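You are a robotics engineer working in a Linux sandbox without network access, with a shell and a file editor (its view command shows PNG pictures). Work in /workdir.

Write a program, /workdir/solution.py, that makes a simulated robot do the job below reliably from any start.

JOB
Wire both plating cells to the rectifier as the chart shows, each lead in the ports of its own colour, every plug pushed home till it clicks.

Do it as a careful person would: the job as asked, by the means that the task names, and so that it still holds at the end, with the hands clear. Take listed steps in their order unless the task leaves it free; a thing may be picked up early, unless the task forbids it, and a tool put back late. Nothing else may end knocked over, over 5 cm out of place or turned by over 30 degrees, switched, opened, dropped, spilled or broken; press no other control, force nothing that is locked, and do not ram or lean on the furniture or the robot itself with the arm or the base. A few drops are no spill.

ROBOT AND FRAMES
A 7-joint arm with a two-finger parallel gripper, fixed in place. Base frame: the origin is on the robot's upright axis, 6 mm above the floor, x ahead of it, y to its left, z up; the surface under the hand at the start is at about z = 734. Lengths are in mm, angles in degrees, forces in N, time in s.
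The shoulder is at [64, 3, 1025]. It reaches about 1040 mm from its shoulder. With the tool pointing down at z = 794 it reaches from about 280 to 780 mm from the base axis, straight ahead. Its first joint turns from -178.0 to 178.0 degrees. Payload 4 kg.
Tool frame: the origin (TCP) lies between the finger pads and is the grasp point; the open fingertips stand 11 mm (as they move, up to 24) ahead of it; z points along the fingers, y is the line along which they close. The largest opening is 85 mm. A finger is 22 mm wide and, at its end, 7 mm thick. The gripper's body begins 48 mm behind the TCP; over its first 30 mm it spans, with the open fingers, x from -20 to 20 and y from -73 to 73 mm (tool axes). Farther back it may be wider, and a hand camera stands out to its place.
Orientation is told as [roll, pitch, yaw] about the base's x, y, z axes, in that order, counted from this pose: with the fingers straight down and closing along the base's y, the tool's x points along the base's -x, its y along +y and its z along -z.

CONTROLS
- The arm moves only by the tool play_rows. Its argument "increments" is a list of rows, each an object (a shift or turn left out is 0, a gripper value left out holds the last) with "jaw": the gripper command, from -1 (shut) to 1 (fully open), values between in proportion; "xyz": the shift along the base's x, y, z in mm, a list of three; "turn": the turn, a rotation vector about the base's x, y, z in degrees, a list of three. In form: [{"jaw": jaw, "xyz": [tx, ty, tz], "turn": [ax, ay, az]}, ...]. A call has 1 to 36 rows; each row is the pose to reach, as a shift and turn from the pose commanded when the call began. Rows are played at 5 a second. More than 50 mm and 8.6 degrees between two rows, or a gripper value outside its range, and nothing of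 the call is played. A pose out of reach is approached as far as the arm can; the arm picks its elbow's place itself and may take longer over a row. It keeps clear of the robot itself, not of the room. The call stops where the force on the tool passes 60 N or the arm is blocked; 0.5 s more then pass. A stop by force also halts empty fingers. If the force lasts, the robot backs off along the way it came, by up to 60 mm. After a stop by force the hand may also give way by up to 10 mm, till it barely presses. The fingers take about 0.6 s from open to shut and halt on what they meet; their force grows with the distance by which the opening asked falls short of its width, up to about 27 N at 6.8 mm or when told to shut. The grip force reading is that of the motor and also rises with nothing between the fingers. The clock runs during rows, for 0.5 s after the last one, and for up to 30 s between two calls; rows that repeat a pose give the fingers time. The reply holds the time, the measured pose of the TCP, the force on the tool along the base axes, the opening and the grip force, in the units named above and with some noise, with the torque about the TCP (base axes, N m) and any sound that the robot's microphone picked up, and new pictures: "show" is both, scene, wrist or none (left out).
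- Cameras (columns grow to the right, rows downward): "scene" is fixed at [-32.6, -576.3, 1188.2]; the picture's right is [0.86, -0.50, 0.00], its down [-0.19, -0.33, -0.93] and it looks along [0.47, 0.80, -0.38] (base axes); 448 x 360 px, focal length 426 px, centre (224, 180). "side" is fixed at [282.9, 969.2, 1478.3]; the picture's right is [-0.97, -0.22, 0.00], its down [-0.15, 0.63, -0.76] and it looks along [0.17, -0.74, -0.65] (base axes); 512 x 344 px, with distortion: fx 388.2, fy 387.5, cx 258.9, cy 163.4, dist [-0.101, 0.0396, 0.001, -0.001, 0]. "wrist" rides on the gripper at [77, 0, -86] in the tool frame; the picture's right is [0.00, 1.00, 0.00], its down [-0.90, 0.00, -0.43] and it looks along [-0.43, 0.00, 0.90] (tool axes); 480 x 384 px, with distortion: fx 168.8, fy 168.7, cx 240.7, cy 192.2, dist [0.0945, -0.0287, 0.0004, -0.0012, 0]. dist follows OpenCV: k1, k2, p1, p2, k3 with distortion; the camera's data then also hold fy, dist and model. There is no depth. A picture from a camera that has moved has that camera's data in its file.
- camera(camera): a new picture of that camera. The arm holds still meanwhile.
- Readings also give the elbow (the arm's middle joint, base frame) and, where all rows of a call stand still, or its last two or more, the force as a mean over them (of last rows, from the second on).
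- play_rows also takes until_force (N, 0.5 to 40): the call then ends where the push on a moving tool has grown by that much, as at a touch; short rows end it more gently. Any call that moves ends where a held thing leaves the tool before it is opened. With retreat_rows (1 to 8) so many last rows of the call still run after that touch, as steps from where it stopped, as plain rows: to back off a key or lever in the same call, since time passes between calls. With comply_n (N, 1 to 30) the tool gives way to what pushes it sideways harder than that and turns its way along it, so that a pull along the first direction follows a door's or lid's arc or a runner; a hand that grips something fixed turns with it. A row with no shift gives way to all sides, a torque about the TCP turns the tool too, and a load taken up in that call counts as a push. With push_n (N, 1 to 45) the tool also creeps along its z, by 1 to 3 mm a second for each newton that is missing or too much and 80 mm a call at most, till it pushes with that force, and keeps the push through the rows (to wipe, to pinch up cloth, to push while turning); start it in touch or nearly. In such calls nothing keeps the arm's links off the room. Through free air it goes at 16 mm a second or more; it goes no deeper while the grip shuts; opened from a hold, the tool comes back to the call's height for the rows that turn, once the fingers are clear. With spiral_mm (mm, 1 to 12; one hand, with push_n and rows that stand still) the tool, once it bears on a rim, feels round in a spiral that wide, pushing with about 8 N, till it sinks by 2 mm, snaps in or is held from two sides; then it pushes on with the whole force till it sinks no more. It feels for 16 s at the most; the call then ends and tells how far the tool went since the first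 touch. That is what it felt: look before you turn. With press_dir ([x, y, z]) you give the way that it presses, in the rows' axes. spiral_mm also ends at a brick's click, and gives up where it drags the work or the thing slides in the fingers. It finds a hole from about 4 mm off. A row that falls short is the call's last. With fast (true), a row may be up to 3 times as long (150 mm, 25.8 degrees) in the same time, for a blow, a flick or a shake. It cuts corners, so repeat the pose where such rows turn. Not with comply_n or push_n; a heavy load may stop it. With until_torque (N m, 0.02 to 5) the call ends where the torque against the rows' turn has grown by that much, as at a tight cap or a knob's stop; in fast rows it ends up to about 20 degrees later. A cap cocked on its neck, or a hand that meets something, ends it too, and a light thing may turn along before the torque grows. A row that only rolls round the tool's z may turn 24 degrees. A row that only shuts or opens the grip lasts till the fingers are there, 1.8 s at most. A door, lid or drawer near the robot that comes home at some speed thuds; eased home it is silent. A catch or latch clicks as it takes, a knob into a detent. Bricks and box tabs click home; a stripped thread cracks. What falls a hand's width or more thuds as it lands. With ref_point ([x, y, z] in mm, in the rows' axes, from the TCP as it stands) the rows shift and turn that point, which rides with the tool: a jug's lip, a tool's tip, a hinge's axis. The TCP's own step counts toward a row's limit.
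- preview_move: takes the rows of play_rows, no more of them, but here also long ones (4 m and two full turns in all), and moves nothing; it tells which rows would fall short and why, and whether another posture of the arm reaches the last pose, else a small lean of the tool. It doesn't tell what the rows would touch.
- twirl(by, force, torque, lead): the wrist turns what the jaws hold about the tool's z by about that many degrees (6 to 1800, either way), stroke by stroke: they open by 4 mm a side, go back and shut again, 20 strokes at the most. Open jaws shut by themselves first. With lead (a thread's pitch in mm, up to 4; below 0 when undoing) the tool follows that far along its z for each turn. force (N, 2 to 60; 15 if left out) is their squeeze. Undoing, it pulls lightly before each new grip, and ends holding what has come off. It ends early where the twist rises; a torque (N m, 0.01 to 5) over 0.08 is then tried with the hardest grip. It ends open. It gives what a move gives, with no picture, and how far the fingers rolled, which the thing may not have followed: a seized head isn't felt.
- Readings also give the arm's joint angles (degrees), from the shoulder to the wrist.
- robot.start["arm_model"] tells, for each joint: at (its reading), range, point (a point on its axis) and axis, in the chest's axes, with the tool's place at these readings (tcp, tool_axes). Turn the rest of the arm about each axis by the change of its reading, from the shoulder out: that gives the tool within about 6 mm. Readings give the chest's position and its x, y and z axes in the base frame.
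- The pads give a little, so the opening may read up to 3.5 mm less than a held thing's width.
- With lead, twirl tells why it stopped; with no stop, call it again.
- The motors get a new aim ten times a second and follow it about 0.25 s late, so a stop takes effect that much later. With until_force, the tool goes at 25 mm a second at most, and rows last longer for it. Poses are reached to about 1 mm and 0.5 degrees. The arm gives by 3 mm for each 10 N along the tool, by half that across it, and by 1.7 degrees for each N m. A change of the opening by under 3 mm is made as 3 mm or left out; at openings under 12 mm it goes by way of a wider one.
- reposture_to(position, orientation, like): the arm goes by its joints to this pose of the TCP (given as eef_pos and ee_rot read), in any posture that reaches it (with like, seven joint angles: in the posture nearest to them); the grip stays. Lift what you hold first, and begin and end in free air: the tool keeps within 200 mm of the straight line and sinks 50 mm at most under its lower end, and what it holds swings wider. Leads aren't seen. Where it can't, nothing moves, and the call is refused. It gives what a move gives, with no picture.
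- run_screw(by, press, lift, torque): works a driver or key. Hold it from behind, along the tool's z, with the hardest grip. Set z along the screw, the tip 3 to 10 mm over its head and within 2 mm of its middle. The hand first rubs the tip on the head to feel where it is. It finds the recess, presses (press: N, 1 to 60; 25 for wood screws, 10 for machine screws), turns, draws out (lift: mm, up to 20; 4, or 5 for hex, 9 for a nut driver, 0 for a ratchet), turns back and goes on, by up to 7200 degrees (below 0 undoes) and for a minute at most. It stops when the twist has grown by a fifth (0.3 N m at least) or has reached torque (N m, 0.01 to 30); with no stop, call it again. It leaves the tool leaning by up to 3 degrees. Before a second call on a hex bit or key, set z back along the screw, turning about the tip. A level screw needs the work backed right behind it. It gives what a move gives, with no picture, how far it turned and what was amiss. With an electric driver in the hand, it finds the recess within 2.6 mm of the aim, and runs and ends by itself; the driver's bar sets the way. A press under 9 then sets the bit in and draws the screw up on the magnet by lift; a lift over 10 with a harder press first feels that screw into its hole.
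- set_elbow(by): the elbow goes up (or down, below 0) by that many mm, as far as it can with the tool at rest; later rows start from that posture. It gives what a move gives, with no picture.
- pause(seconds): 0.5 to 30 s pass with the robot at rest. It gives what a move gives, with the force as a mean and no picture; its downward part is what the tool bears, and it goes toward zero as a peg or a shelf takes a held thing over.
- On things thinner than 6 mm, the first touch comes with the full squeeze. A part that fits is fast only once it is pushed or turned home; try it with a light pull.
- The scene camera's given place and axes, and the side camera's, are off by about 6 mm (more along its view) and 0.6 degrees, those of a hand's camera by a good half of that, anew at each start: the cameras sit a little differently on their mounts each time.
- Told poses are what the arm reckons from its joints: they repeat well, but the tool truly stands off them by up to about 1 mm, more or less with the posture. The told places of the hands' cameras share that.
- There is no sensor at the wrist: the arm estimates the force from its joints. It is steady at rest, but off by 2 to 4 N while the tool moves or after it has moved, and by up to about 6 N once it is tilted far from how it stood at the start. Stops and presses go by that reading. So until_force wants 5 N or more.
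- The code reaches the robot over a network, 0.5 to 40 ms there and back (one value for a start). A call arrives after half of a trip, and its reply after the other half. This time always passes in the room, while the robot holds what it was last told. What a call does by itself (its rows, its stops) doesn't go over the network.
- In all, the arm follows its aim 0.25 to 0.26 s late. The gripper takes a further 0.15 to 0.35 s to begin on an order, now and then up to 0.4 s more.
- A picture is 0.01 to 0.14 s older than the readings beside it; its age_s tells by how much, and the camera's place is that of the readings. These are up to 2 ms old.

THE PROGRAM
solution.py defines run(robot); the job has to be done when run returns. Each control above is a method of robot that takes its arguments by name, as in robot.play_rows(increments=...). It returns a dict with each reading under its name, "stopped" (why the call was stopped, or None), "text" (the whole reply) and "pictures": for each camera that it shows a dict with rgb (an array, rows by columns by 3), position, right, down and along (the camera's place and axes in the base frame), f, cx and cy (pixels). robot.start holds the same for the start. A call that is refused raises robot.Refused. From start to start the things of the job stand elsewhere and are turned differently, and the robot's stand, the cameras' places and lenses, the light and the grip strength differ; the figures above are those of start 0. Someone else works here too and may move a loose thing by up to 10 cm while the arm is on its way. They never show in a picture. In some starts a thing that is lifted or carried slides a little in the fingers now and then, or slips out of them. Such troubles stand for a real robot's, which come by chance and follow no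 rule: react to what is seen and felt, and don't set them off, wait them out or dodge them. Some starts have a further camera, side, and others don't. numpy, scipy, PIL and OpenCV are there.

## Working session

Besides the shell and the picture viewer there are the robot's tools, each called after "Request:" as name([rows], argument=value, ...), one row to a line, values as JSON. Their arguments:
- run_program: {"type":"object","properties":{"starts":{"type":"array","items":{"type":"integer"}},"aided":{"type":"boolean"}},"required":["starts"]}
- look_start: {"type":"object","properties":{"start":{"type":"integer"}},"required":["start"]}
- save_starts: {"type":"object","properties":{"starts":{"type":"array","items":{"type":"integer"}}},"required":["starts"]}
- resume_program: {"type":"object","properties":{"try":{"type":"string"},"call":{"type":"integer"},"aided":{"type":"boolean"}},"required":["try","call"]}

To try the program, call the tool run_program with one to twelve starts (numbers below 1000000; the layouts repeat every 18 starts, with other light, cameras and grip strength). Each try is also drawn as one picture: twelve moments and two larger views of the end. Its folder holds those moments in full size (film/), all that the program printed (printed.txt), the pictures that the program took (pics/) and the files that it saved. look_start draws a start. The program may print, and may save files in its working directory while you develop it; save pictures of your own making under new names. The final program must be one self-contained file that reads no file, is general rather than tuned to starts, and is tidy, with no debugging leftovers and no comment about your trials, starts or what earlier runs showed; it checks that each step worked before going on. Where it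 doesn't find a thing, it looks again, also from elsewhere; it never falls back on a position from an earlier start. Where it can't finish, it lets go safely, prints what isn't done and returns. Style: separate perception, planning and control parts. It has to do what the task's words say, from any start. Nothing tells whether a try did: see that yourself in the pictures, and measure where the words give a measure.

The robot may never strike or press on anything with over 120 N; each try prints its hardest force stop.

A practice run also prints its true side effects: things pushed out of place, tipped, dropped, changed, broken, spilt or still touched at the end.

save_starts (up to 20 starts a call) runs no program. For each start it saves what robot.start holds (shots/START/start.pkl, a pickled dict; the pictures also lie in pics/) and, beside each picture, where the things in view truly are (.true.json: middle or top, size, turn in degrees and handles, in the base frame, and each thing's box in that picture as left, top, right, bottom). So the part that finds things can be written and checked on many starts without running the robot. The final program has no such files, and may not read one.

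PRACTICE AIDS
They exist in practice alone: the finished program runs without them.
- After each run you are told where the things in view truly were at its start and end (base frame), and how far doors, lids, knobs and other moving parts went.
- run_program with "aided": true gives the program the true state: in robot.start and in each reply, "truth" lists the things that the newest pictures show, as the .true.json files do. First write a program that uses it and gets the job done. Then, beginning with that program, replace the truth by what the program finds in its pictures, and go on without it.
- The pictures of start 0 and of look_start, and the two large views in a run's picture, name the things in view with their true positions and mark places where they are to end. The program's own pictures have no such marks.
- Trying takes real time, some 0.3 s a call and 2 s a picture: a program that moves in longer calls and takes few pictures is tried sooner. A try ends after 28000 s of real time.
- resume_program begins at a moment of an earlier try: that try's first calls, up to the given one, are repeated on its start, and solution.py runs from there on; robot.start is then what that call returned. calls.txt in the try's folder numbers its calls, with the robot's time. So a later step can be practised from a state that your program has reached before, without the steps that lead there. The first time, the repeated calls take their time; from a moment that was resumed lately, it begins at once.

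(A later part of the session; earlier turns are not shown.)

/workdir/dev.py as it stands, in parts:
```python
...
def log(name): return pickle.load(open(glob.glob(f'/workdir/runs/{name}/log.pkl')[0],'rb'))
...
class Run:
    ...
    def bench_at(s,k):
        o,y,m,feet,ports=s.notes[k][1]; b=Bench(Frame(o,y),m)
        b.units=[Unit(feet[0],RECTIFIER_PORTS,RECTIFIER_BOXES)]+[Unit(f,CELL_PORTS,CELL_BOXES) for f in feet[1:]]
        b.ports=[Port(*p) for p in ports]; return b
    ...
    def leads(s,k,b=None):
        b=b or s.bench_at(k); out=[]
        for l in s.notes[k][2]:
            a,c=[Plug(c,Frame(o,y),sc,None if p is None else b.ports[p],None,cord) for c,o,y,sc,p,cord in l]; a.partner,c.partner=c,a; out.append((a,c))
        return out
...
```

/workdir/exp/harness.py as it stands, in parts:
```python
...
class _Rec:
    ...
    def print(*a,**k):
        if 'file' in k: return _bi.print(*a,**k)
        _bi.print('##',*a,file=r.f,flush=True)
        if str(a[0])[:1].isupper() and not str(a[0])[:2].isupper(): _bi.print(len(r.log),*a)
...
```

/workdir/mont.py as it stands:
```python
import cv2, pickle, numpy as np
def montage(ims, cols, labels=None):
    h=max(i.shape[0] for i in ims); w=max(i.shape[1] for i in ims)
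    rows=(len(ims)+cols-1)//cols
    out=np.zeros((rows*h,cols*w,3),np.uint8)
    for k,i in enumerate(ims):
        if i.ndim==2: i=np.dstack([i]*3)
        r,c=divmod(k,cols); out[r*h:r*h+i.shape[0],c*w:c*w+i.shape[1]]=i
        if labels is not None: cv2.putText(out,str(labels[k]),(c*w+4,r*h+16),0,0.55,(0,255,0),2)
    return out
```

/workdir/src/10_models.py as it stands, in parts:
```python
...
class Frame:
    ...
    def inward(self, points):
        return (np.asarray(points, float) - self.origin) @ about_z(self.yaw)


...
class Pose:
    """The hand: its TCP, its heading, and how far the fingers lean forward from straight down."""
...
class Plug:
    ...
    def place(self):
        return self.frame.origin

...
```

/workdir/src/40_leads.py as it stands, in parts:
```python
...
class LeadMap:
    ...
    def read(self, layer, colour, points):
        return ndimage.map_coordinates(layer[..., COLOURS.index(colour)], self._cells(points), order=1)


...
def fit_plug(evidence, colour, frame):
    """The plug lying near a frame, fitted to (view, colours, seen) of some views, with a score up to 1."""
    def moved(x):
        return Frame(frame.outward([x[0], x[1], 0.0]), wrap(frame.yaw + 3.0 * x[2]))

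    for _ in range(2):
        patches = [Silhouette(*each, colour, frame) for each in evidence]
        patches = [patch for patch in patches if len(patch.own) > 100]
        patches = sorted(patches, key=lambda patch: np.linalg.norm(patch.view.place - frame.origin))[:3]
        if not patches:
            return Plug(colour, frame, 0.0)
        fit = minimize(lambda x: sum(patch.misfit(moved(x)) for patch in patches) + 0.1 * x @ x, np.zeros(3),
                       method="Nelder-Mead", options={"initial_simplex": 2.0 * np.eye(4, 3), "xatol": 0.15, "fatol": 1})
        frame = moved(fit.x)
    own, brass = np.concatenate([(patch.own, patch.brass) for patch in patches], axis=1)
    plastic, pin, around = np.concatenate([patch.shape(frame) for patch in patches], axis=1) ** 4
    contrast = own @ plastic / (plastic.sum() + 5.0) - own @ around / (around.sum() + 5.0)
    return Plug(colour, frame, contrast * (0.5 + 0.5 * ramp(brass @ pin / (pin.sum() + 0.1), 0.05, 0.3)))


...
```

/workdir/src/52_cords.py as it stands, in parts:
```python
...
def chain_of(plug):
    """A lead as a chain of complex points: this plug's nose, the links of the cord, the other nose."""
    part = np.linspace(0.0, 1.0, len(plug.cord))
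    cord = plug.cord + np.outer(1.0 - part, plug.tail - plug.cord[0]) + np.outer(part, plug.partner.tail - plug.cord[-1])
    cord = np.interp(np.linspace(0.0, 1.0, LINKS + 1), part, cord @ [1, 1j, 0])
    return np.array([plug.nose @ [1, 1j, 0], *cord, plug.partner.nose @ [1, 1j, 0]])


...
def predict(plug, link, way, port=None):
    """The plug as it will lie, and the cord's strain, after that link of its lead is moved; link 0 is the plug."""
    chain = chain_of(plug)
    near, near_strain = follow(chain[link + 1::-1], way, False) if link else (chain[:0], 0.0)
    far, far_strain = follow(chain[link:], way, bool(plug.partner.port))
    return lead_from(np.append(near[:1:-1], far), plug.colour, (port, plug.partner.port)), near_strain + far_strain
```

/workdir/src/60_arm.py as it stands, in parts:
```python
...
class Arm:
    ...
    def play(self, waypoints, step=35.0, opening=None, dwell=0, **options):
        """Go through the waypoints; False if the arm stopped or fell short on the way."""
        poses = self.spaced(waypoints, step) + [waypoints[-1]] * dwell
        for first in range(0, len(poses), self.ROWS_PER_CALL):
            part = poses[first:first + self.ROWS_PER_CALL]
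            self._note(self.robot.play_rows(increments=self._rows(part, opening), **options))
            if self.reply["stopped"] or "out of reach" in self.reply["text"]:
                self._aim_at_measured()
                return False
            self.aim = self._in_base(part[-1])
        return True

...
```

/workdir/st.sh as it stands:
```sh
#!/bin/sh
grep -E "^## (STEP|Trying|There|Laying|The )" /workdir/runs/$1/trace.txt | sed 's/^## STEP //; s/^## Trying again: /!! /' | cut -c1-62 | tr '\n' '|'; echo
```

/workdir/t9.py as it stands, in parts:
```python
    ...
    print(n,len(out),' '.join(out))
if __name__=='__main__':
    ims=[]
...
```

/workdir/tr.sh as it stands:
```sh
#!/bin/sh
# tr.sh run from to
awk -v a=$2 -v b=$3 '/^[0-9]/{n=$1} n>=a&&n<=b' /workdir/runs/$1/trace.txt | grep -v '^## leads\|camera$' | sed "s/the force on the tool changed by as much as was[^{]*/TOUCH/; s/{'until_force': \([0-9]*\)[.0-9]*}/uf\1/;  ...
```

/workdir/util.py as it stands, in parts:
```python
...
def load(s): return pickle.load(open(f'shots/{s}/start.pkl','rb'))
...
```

View /workdir/v/a.png

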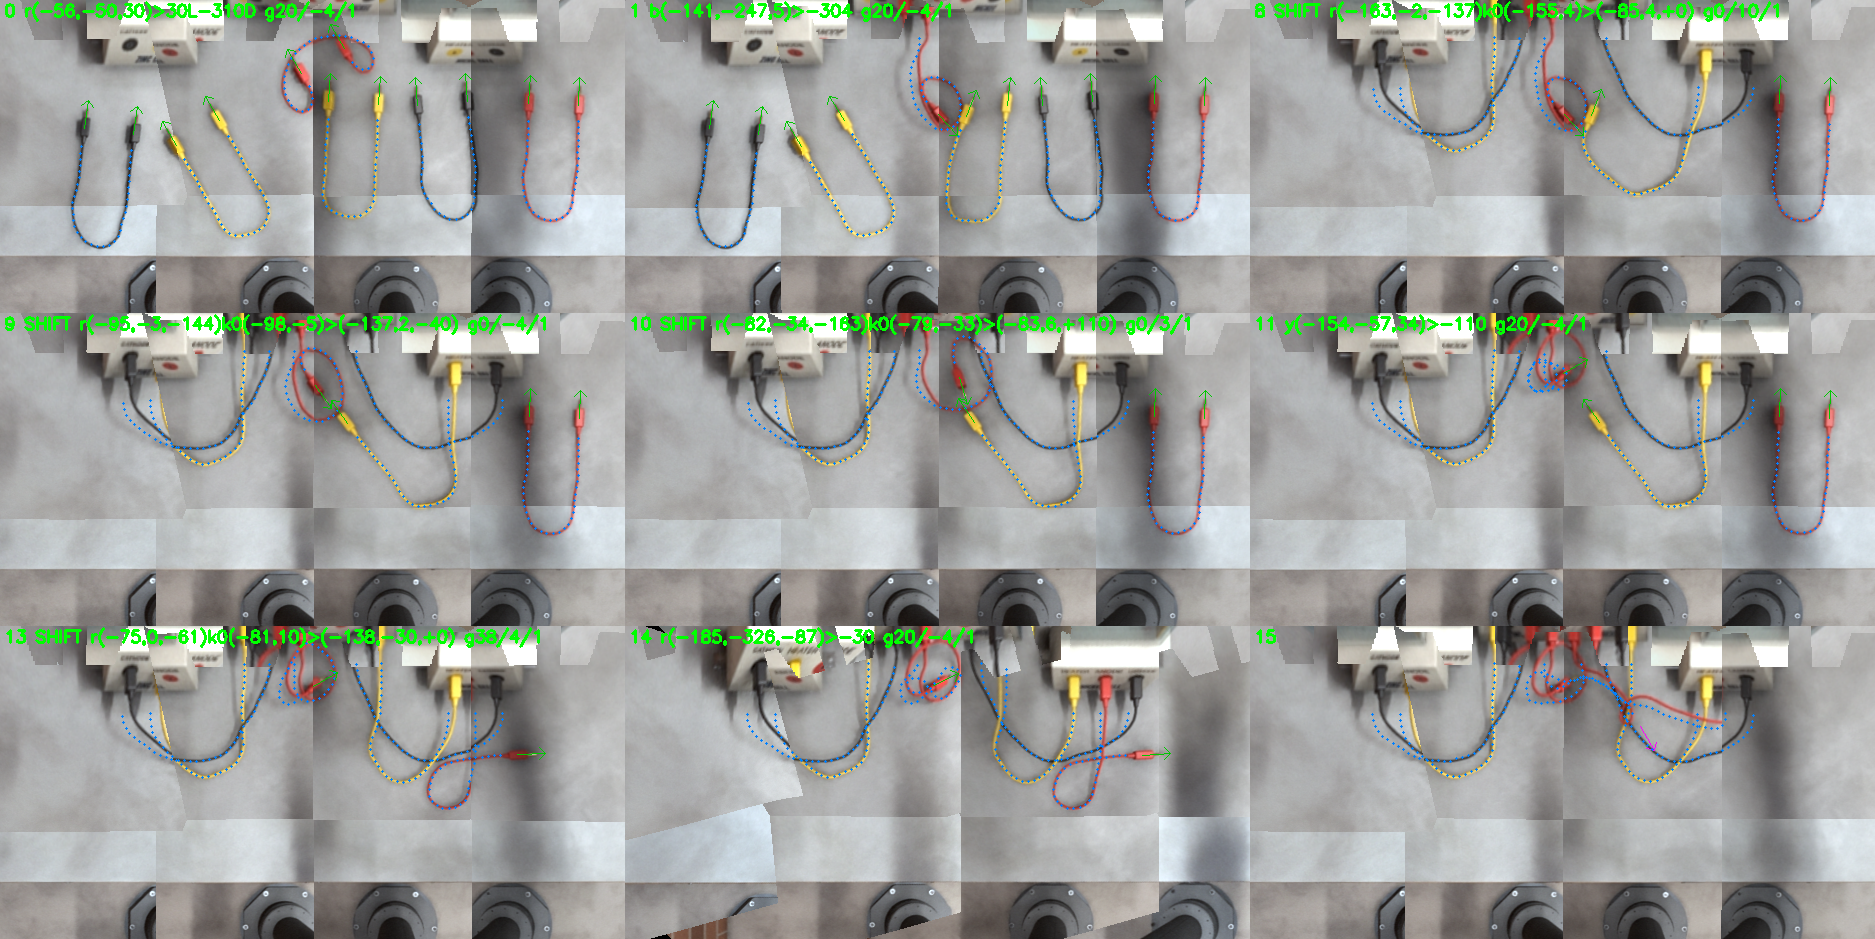

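```bash
cd /workdir && cat > trans.py <<'E'
from dev import *
import re
def transitions(name):
    r=Run(name); out=[]; T=open(r.dir+'/trace.txt').read()
    for m in re.finditer(r'## STEP (\d+) (SHIFT )?(\w)\((\S+?),(\S+?),\S+?\)(k\d+)?(\S*)',T):
        k=int(m[1])
        if k+1>=len(r.notes): continue
        if 'Trying again' in T[m.end():T.find('## leads',m.end())]: continue
        b0,b1=r.bench_at(k),r.bench_at(k+1); link=int(m[6][1:]) if m[6] else 0
        plug=min((p for ld in r.leads(k,b0) for p in ld),key=lambda p:np.linalg.norm(p.place[:2]-[float(m[4]),float(m[5])]))
        calls=r.L[r.notes[k][0]:r.notes[k+1][0]]
        i=next(i for i,c in enumerate(calls) if c[0]=='play_rows' and c[1]['increments'][0].get('jaw',0)<-.9)
        way=[]
        while calls[i+1][1].get('until_force')==12:
            p0=np.array(calls[i][2]['eef_pos']); R0=Rotation.from_euler('xyz',calls[i][2]['ee_rot'],degrees=True)
            for row in [{'xyz':[0,0,0],'turn':[0,0,0]}]*(not way)+calls[i+1][1]['increments']:
                way.append((b0.frame.inward(p0+row['xyz']),(Rotation.from_rotvec(row['turn'],degrees=True)*R0).as_euler('xyz',degrees=True)[2]-b0.frame.yaw))
            i+=1
        way=way[:-1:4]+way[-1:]
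        if not m[2]: way.append((way[-1][0]+[28,0,0],way[-1][1]))
        pred=predict(plug,link,[Pose(*w) for w in way])[0]
        after=min((p for ld in r.leads(k+1,b1) for p in ld if p.colour==plug.colour),key=lambda p:np.linalg.norm(p.place-pred.place))
        if min(plug.score,plug.partner.score,after.score,after.partner.score)<.4: continue
        kind=('shift%d'%(link>0) if m[2] else 'second' if plug.partner.port else 'lane' if 'L' in m[7] else 'first')
        out.append((name,k,kind,link,chain_of(plug),way,bool(plug.partner.port),chain_of(after)))
    return out
if __name__=='__main__':
    T=[t for g in sys.argv[1:] for d in sorted(glob.glob('runs/'+g)) for t in transitions(d[5:])]
    pickle.dump(T,open('trans.pkl','wb')); print(len(T))
E
python trans.py '012_*'
cat > t5.py <<'E'
from dev import *
T=pickle.load(open('trans.pkl','rb'))
def fol(chain,way,anchored,P):
    k,pf,alpha,yld,creep=P
    lengths, rest = np.abs(np.diff(chain)), np.unwrap(np.angle(np.diff(chain)))
    count = np.arange(len(lengths))
    friction = np.where(count < len(count) - 2, 1.0, 500.0 if anchored else pf)
    joints = np.diff(np.eye(len(count)), axis=0)
    spring, outer = k * joints.T @ joints, np.maximum.outer(count, count)
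    held, angles = chain[0] - way[0][0] @ [1, 1j, 0], rest.copy(); a0=rest[0]; bend=alpha*np.diff(rest)
    for tcp,yaw in way[1:]:
        turn = np.radians(yaw - way[0][1])
        first, angles[0] = tcp @ [1, 1j, 0] + held * np.exp(1j * turn), a0 + turn
        for _ in range(4):
            links = lengths * np.exp(1j * angles)
            slid = first + np.cumsum(links) - chain[1:]
            drag, swing = friction / (np.abs(slid) + 0.01), (1j * links).conj()
            slope = (swing * np.cumsum((drag * slid)[::-1])[::-1]).real + k*joints.T @ (np.diff(angles) - bend)
            curve = np.outer(swing, swing.conj()).real * np.cumsum(drag[::-1])[::-1][outer] + spring
            angles[1:] -= np.clip(np.linalg.solve(curve[1:, 1:], slope[1:]), -0.3, 0.3)
        chain = first + np.cumsum(np.append(0.0, lengths * np.exp(1j * angles)))
        bend=np.diff(angles)-(1-creep)*np.clip(np.diff(angles)-bend,-yld,yld)
    return chain
def pred(t,P):
    _,_,kind,link,z,way,w,z1=t
    return np.append(fol(z[link+1::-1],way,False,P)[:1:-1] if link else [],fol(z[link:],way,w,P))
def errs(P,T=T):
    out=[]
    for t in T:
        p=pred(t,P); z1=t[-1]
        if t[2][:5]=='shift' and (t[3] or t[6]): p,z1=p[::-1],z1[::-1]
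        out.append((np.sqrt((np.abs(p-z1)**2).mean()),abs((p-z1)[-2:].mean()),abs(np.degrees(np.angle((p[-1]-p[-2])/(z1[-1]-z1[-2]))))))
    return np.array(out)
def report(P):
    e=errs(P); K=np.array([t[2] for t in T]); print(np.array(P))
    for k in sorted(set(K)): print('  ',k,(K==k).sum(),np.quantile(e[K==k],[.5,.8,1],axis=0).T.ravel().round())
if __name__=='__main__':
    report([8500,17,1,9,0])
    S=[t for i,t in enumerate(T) if t[2]!='second' or i%4==0]
    un=lambda x:[np.exp(x[0]),np.exp(x[1]),x[2]/6,np.exp(x[3]),abs(x[4])/20]
    cost=lambda x:np.sqrt(errs(un(x),S)).mean(axis=0)@[1,.7,.4]
    x=np.array([np.log(8500),np.log(17),5.5,np.log(.25),.1])
    f=minimize(cost,x,method='Nelder-Mead',options={'initial_simplex':x+.5*np.eye(6,5),'maxfev':220}); print(f.fun); report(un(f.x))
E
OMP_NUM_THREADS=1 python t5.py; for s in 18 25 30; do ./st.sh 012_start$s; done; ./tr.sh 012_start22 574 579;  ./tr.sh 012_start22 597 601; ./tr.sh 012_start25 143 149
```

```text
157
[8500   17    1    9    0]
   first 42 [ 7. 19. 63.  6. 11. 48.  4. 11. 65.]
   lane 30 [ 11.  25. 104.  12.  24.  53.   9.  26. 146.]
   second 59 [ 5.  7. 29.  0.  0.  0.  0.  0.  1.]
   shift0 14 [  8.  33. 120.   3.   5.  62.   7.  14.  49.]
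   shift1 12 [ 7. 14. 65. 11. 15. 42.  9. 20. 59.]
6.198110770641263
[6589.7    15.44    1.04    0.38    0.  ]
   first 42 [ 7. 17. 56.  6. 14. 42.  5.  9. 64.]
   lane 30 [ 12.  22. 101.  11.  23.  43.   7.  13. 152.]
   second 59 [ 5.  7. 29.  0.  0.  0.  0.  0.  0.]
   shift0 14 [  7.  32. 117.   3.   5.  62.   6.  14.  45.]
   shift1 12 [ 7. 15. 64. 10. 15. 43.  9. 21. 60.]
0 b(-118,-52,25)>-70L-310 g20/-4/1|1 r(-195,-319,17)>-30L-230 g20/-4/1|2 r(-205,-284,-89)>-259 g20/-4/1|3 b(-70,-130,11)>-303 g36/-9/1|!! the black plug is no longer where it was seen.|4 y(-152,201,0)>110L-230 g20/-4/1|5 r(-105,136,23)>216 g20/-4/1|6 SHIFT b(-240,178,1)k0(-250,177)>(-257,247,+40) g0/-10/1|!! the fingers came down on something.|7 SHIFT b(-241,176,-2)k0(-251,176)>(-259,246,+40) g0/-10/1|8 y(-162,282,65)>260 g20/-4/1|9 b(-70,-129,12)>-303 g36/-9/1|!! the black plug is no longer where it was seen.|10 y(-193,-20,-16)>-215 g20/-4/1|11 r(-70,62,5)>30 g20/-4/1|12 SHIFT b(-70,-130,11)k0(-95,-135)>(-135,-127,-11) g38/-10/1|13 b(-108,-127,4)>-303 g12/-4/1|14 SHIFT y(-128,60,62)k4(-179,-19)>(-235,-60,+0) g0/0/0|15 y(-174,12,52)>-110D g20/-4/1|16 b(-244,257,33)>70 g20/-4/1|17 b(-265,286,102)>304 g20/-4/1|
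0 r(-130,77,-28)>30L-230 g20/-4/1|1 r(-136,140,30)>215 g20/-4/1|2 b(-224,-162,34)>-70 g20/-4/1|3 r(-157,-327,24)>-30L-310 g20/-4/1|!! the lead could not be moved: out of reach.|4 y(-214,223,5)>259L-230 g20/-4/1|5 SHIFT y(-137,-104,14)k0(-140,-104)>(-257,-19,-40) g0/-3/1|6 y(-201,139,-33)>110 g20/-4/1|7 b(-189,273,-12)>70 g20/-4/1|8 b(-169,334,81)>303 g20/-4/1|9 b(-261,-192,-77)>-304 g20/-4/1|10 y(-147,-60,38)>-216L-230 g20/-4/1|11 SHIFT y(-170,37,36)k2(-208,2)>(-265,-38,+0) g0/0/0|12 y(-244,1,79)>-110 g20/-4/1|13 r(-159,-327,0)>-30L-230 g12/-4/1|14 r(-216,-284,-93)>-260 g20/-4/1|
0 b(-134,-233,-6)>-304 g20/-4/1|1 r(-100,74,1)>30 g20/-4/1|2 r(-102,155,17)>216 g20/-4/1|3 y(-83,-97,-19)>-216 g20/-4/1|4 y(-57,-27,16)>-110 g20/-4/1|5 b(-125,-155,16)>-70 g20/-4/1|6 r(-205,-274,31)>-30L-310D g20/-4/1|!! the lead could not be moved: out of reach.|7 r(-167,-339,20)>-260 g20/-4/1|8 r(-213,-235,29)>-30D g20/-4/1|9 b(-34,465,0)>304L-230 g28/-4/1|10 y(-265,155,18)>260 g20/-4/1|11 y(-219,56,8)>110D g12/-4/1|12 SHIFT b(-128,349,61)k3(-166,279)>(-206,288,+0) g12/0/0|13 SHIFT b(-144,347,62)k0(-140,356)>(-160,390,+0) g0/10/1|14 b(-161,381,74)>70 g20/-4/1|
## STEP 16 SHIFT y(-49,160,-28)k4(-151,198)>(-105,146,+0) g38/0/0
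575 1057.9  [451.5 458.5 826.0] [0.2 -38.0 4.4] F [-0.7 -0.8 1.6] w 13.9 0.1  
576 1059.4  [452.1 458.3 811.7] [0.2 -38.1 4.4] F [-0.2 -1.4 0.9] w 13.9 0.0  
577 1062.0 uf8 [452.8 457.9 772.7] [0.3 -38.4 4.2] F [0.4 -0.3 4.4] w 13.9 0.0 row 9: TOUCH
578 1062.7  [451.3 458.4 773.1] [0.0 -37.6 4.3] F [-0.4 -1.3 4.0] w 13.9 0.0  
## Trying again: the fingers came down on something.
579 1064.4  [451.6 457.8 772.5] [0.1 -37.7 4.2] F [0.1 -1.7 3.8] w 24.0 0.1  
597 1095.2  [461.7 457.5 824.4] [-0.3 -11.4 8.0] F [-0.2 0.6 0.7] w 13.9 0.2  
598 1096.0  [461.4 458.0 809.1] [-0.4 -11.4 8.1] F [0.0 -0.1 1.8] w 13.9 0.0  
599 1098.9 uf8 [463.1 458.3 771.9] [0.1 -11.8 7.7] F [0.9 -1.3 3.1] w 13.9 0.0 row 10: TOUCH
600 1099.6  [461.0 457.9 772.6] [0.1 -11.8 7.6] F [1.6 -0.7 3.6] w 13.9 0.1  
## Trying again: the fingers came down on something.
601 1101.3  [461.7 456.6 772.0] [-0.5 -11.9 7.5] F [1.8 -2.9 4.2] w 24.0 0.2  
143 285.3 uf12 [392.5 -253.3 812.8] [0.0 -20.0 28.0] F [-0.4 -0.2 0.9] w 14.0 40.9  
144 293.1 uf12 [362.9 -96.7 812.9] [-0.2 -20.3 15.2] F [0.7 -0.2 -0.1] w 14.0 40.6  
145 294.7 uf12 [363.8 -77.6 813.5] [0.2 -19.9 13.8] F [-0.1 -1.2 -0.1] w 14.0 40.5  {'out of reach approached as far as the arm can': 'row 5 (row 5: joint 4 5 at its end 
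146 296.9  [364.2 -111.3 813.3] [-0.2 -20.2 16.0] F [-0.5 0.6 0.5] w 14.0 41.1  
## Trying again: the lead could not be moved: out of reach.
147 298.0 uf12 [351.6 -111.6 813.4] [-0.3 -20.2 16.1] F [-0.2 0.2 0.7] w 14.0 40.6  
148 305.8 uf12 [487.5 -224.5 812.9] [0.1 -20.1 25.6] F [-1.9 0.0 0.0] w 14.0 40.5  
149 309.5 uf12 [513.1 -245.8 772.9] [0.0 -20.0 27.7] F [-0.4 -0.2 1.1] w 14.0 41.2  
```

```bash
cd /workdir && wc -l src/*.py && cat src/00_head.py src/10_models.py src/20_view.py
```

```text
   21 src/00_head.py
  211 src/10_models.py
  105 src/20_view.py
  168 src/30_panels.py
  236 src/40_leads.py
   88 src/50_planning.py
   63 src/52_cords.py
   75 src/54_holds.py
   70 src/56_order.py
  102 src/58_shift.py
  108 src/60_arm.py
  178 src/65_hand.py
  141 src/70_job.py
 1566 total
"""Wire both plating cells to the rectifier.

The chart joins each rectifier channel to the cell of the same metal, red port to
red port, black to black and yellow to yellow.  The program finds the panels and the
leads with the hand camera, takes one plug at a time, pushes it in until it clicks,
and looks over the bench again before every next step.

Parts: models, perception, planning, control, the job.  Units: mm, degrees, N.
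The bench frame has its origin on the bench top below the middle of the rectifier's
panel, with x into the panel, y to the left and z up.
"""
import functools
import itertools
from dataclasses import dataclass, field

import cv2
import numpy as np
from scipy import ndimage
from scipy.optimize import least_squares, minimize
from scipy.spatial.transform import Rotation


# ======================================================================================
# Models: sizes of the things and of the hand, and a little geometry
# ======================================================================================

COLOURS = ("red", "black", "yellow")
ROUGH_BENCH_Z = 740.0              # base frame; only to aim the first pictures

PORT_HEIGHT = 40.0
PORT_RADIUS = 12.0
RECTIFIER_PORTS = (-110.0, -70.0, -30.0, 30.0, 70.0, 110.0)
CELL_PORTS = (-44.0, 0.0, 44.0)
CELL_SEARCH_AT = (-80.0, 260.0)    # where beside the rectifier the search for a cell begins
# Boxes (low corner, high corner), from the foot of the panel's middle.
RECTIFIER_BOXES = (((0, -135, 0), (120, 135, 116)),)
CELL_BOXES = (((0, -74, 0), (112, 74, 71)), ((24, -66, 0), (112, 66, 137)),
              ((45, -66, 0), (118, 66, 174)), ((42, -92, 0), (70, 92, 4)))

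# A plug's frame: origin in the middle of its body, x towards the pin.
PLUG_HALF_LENGTH = 15.0
PLUG_HALF_WIDTH = 7.0
PIN_TIP = 31.0
PLUG_TAIL = -25.0                  # end of the sleeve, where the cord comes out
CORD_LENGTH = 360.0
CORD_RADIUS = 2.0

TOOL_DOWN = np.diag([-1.0, 1.0, -1.0])
CAMERA_IN_TOOL = np.array([77.0, 0.0, -86.0])
CAMERA_LEAN = 25.5                 # between the hand camera's axis and the fingers
FINGER_REACH = 24.3                # fingertips ahead of the TCP when nearly shut
OPEN_FINGERTIP = (11.0, -1.8, 7.2)  # the corner that the camera sees; y counts from half the opening
FINGER_HALF_WIDTH = 11.0
FINGER_THICKNESS = 7.5
WRIST_BEHIND_TCP = 309.5
FULL_OPENING = 85.0
UP = np.array([0.0, 0.0, 1.0])


def wrap(angle):
    return (angle + 180.0) % 360.0 - 180.0


def ahead(yaw):
    """Level unit vector(s) of a heading."""
    yaw = np.radians(yaw)
    return np.stack([np.cos(yaw), np.sin(yaw), np.zeros_like(yaw)], axis=-1)


def bearing(vector):
    return float(np.degrees(np.arctan2(vector[1], vector[0])))


def about_z(yaw):
    return Rotation.from_euler("z", yaw, degrees=True).as_matrix()


def grid(xs, ys, zs):
    """All combinations of the coordinates, without the axes that hold only one value."""
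    return np.stack(np.meshgrid(xs, ys, zs, indexing="ij"), axis=-1).squeeze().astype(float)


def corners(low, high):
    return np.array(list(itertools.product(*zip(low, high))), float)


@dataclass
class Frame:
    """An upright frame within another one."""
    origin: np.ndarray
    yaw: float = 0.0

    def outward(self, points):
        return np.asarray(points, float) @ about_z(self.yaw).T + self.origin

    def inward(self, points):
        return (np.asarray(points, float) - self.origin) @ about_z(self.yaw)


@dataclass
class Pose:
    """The hand: its TCP, its heading, and how far the fingers lean forward from straight down."""
    tcp: np.ndarray
    yaw: float = 0.0
    lean: float = 0.0

    @classmethod
    def with_camera_at(cls, place, yaw, lean):
        return cls(np.asarray(place, float) - cls(UP, yaw, lean).axes @ CAMERA_IN_TOOL, yaw, lean)

    @classmethod
    def looking_at(cls, target, distance, yaw, lean):
        slant = np.radians(lean + CAMERA_LEAN)
        sight = np.sin(slant) * ahead(yaw) - np.cos(slant) * UP
        return cls.with_camera_at(target - distance * sight, yaw, lean)

    @property
    def axes(self):
        return Rotation.from_euler("yz", [-self.lean, self.yaw], degrees=True).as_matrix() @ TOOL_DOWN

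    def shifted(self, by):
        return Pose(self.tcp + by, self.yaw, self.lean)

    def at_height(self, z):
        return self.shifted((z - self.tcp[2]) * UP)

    def towards(self, other, part):
        return Pose(self.tcp + part * (other.tcp - self.tcp), self.yaw + part * (other.yaw - self.yaw),
                    self.lean + part * (other.lean - self.lean))

    def steps_to(self, other, shift, turn):
        """Evenly spaced poses up to the other one, no farther apart than the shift and turn."""
        count = max(np.linalg.norm(other.tcp - self.tcp) / shift,
                    np.hypot(other.yaw - self.yaw, other.lean - self.lean) / turn, 1.0)
        count = int(np.ceil(count))
        return [self.towards(other, (k + 1) / count) for k in range(count)]


@dataclass(eq=False)
class Port:
    place: np.ndarray
    colour: str
    metal: str
    unit: str
    wired: bool = False
    clicked: bool = False

    def __str__(self):
        return f"{self.colour} port of the {self.metal} {self.unit}"

    @property
    def seat(self):
        """Frame of a plug that is home in this port."""
        return Frame(self.place - PLUG_HALF_LENGTH * ahead(0.0))


@dataclass(eq=False)
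class Unit:
    """The rectifier or a cell, placed by the foot of its panel's middle."""
    foot: np.ndarray
    offsets: tuple
    shape: tuple

    @property
    def port_places(self):
        return self.foot + grid([0.0], self.offsets, [PORT_HEIGHT])

    @property
    def boxes(self):
        return [(self.foot + low, self.foot + high) for low, high in self.shape]


@dataclass
class Bench:
    """What is known of the work place."""
    frame: Frame                                                       # within the base frame
    mount: np.ndarray = field(default_factory=lambda: np.zeros(6))     # the hand camera's error
    units: list = field(default_factory=list)
    ports: list = field(default_factory=list)
    attempts: list = field(default_factory=list)                       # places where a lead was taken before

    @property
    def boxes(self):
        return [box for unit in self.units for box in unit.boxes]

    def mate(self, port):
        """The port that the chart joins this one to."""
        return next(p for p in self.ports if p is not port and (p.colour, p.metal) == (port.colour, port.metal))

    def attempts_near(self, place):
        return sum(np.linalg.norm((place - other)[:2]) < 15.0 for other in self.attempts)


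@dataclass(eq=False)
class Plug:
    """One end of a lead: loose on the bench, or home in a port."""
    colour: str
    frame: Frame
    score: float = 1.0             # how surely it was seen
    port: Port = None
    partner: "Plug" = None
    cord: np.ndarray = None        # points along the cord, from this plug on

    @property
    def place(self):
        return self.frame.origin

    @property
    def nose(self):
        return self.frame.outward([PLUG_HALF_LENGTH, 0.0, 0.0])

    @property
    def tail(self):
        return self.frame.outward([PLUG_TAIL, 0.0, 0.0])


@dataclass
class Grip:
    """How the fingers take something that lies along a frame's x, at the height of a plug's axis."""
    lean: float
    along: float                   # the pads' middle
    above_bench: float             # the fingers' lowest corner
    opening: float

    def pose(self, frame):
        lean = np.radians(self.lean)
        rise = self.above_bench + FINGER_REACH * np.cos(lean) + FINGER_HALF_WIDTH * np.sin(lean) - PLUG_HALF_WIDTH
        return Pose(frame.outward([self.along - rise * np.tan(lean), 0.0, rise]), frame.yaw, self.lean)


class Trouble(Exception):
    """A step did not work."""

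# ======================================================================================
# Perception
# ======================================================================================

class View:
    """A picture of the hand camera, white-balanced, that can be read at bench-frame points."""

    def __init__(self, picture, bench, tool, opening):
        self.picture, self.bench, self.tool, self.opening = picture, bench, tool, opening
        rgb = picture["rgb"].astype(np.float32)
        upper = rgb[:rgb.shape[0] // 2].reshape(-1, 3) + 1.0
        tint = np.median(upper / upper.mean(axis=1, keepdims=True), axis=0)
        self.rgb = rgb / (tint * np.median(upper))
        self.told_axes = np.array([picture["right"], picture["down"], picture["along"]], float)
        self.free = self._beside_hand()

    @property
    def place(self):
        told = np.asarray(self.picture["position"], float)
        return self.bench.frame.inward(told + self.bench.mount[:3] @ self.told_axes)

    def project(self, points):
        error = Rotation.from_rotvec(self.bench.mount[3:], degrees=True).as_matrix()
        axes = error @ self.told_axes @ about_z(self.bench.frame.yaw)
        return self._lens((np.asarray(points, float) - self.place) @ axes.T)

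    def from_tool(self, points):
        tcp, axes = self.tool
        return self.bench.frame.inward(tcp + np.asarray(points, float) @ axes.T)

    def project_from_tool(self, points):
        return self.project(self.from_tool(points))

    def _lens(self, points):
        camera = self.picture
        depth = np.maximum(points[..., 2], 1e-3)
        x, y = points[..., 0] / depth, points[..., 1] / depth
        shrink = 2.0 / np.maximum(np.hypot(x, y), 2.0)     # the lens model holds only near the picture
        x, y = x * shrink, y * shrink
        k1, k2, p1, p2, k3 = camera.get("dist", np.zeros(5))
        r2 = x * x + y * y
        gain = 1.0 + r2 * (k1 + r2 * (k2 + r2 * k3))
        u = x * gain + 2 * p1 * x * y + p2 * (r2 + 2 * x * x)
        v = y * gain + 2 * p2 * x * y + p1 * (r2 + 2 * y * y)
        grow = 1.0 / np.maximum(shrink, 0.05)
        return np.stack([camera["f"] * u * grow + camera["cx"] - 0.5,
                         camera.get("fy", camera["f"]) * v * grow + camera["cy"] - 0.5], axis=-1)

    def _beside_hand(self):
        """Mask of the pixels that the hand itself does not cover."""
        free = np.ones(self.rgb.shape[:2], np.float32)
        gap, tip = self.opening / 2, FINGER_REACH - 13.3 * (self.opening / FULL_OPENING) ** 2.7
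        parts = [corners((-14, gap - 4, tip - 40), (13, gap + 12, tip + 2)),
                 np.vstack([corners((-16, gap - 4, tip - 45), (17, gap + 22, tip - 30)),
                            corners((-20, gap + 20, tip - 56), (17, gap + 36, tip - 44)),
                            corners((-22, 2, -80), (21, 74, -68))]),
                 corners((-22, 0, -80), (22, 30, -58))]
        for part, side in itertools.product(parts, (1, -1)):
            blank_out(free, self.project_from_tool(part * [1, side, 1]))
        return free

    def beside(self, boxes, margin):
        """Mask of the pixels that neither the hand nor the boxes cover."""
        free = self.free.copy()
        for low, high in boxes:
            spans = [np.linspace(a - margin, b + margin, 5) for a, b in zip(low, high)]
            blank_out(free, self.project(grid(*spans)))
        return free

    def read(self, points, *images):
        """Values of each image at a two-dimensional array of points."""
        pixels = self.project(points).astype(np.float32)
        return [cv2.remap(image, pixels, None, cv2.INTER_LINEAR) for image in images]


def blank_out(mask, pixels):
    cv2.fillConvexPoly(mask, cv2.convexHull(pixels.reshape(-1, 2).round().astype(np.int32)), 0.0)


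def ramp(values, low, high):
    return np.clip((values - low) / (high - low), 0.0, 1.0).astype(np.float32)


def hues(rgb):
    """How red, how yellow and how blue the colours are, each from 0 to 1."""
    r, g, b = np.moveaxis(rgb, -1, 0)
    top = rgb.max(axis=-1) + 0.08
    red = ramp((r - g) / top, 0.12, 0.42) * ramp((r - 2 * g + b) / top, 0.0, 0.12)
    yellow = ramp((g - b) / top, 0.10, 0.40) * ramp((r - b) / top, 0.05, 0.2)
    blue = ramp((b - r) / top, 0.10, 0.22)
    return red, yellow, blue


def turned_grid(reach, yaw, step=1.0):
    """Coordinates along and across a heading, for a square filter kernel."""
    span = np.arange(-reach, reach + step / 2, step)
    return np.moveaxis(Frame(np.zeros(3), yaw).inward(grid(span, span, [0.0]))[..., :2], -1, 0)


def mean_over(image, region):
    """For each cell, the image's mean over the region laid around it."""
    kernel = region.astype(np.float32)
    return cv2.filter2D(image, -1, kernel / kernel.sum(), borderType=cv2.BORDER_CONSTANT)
```

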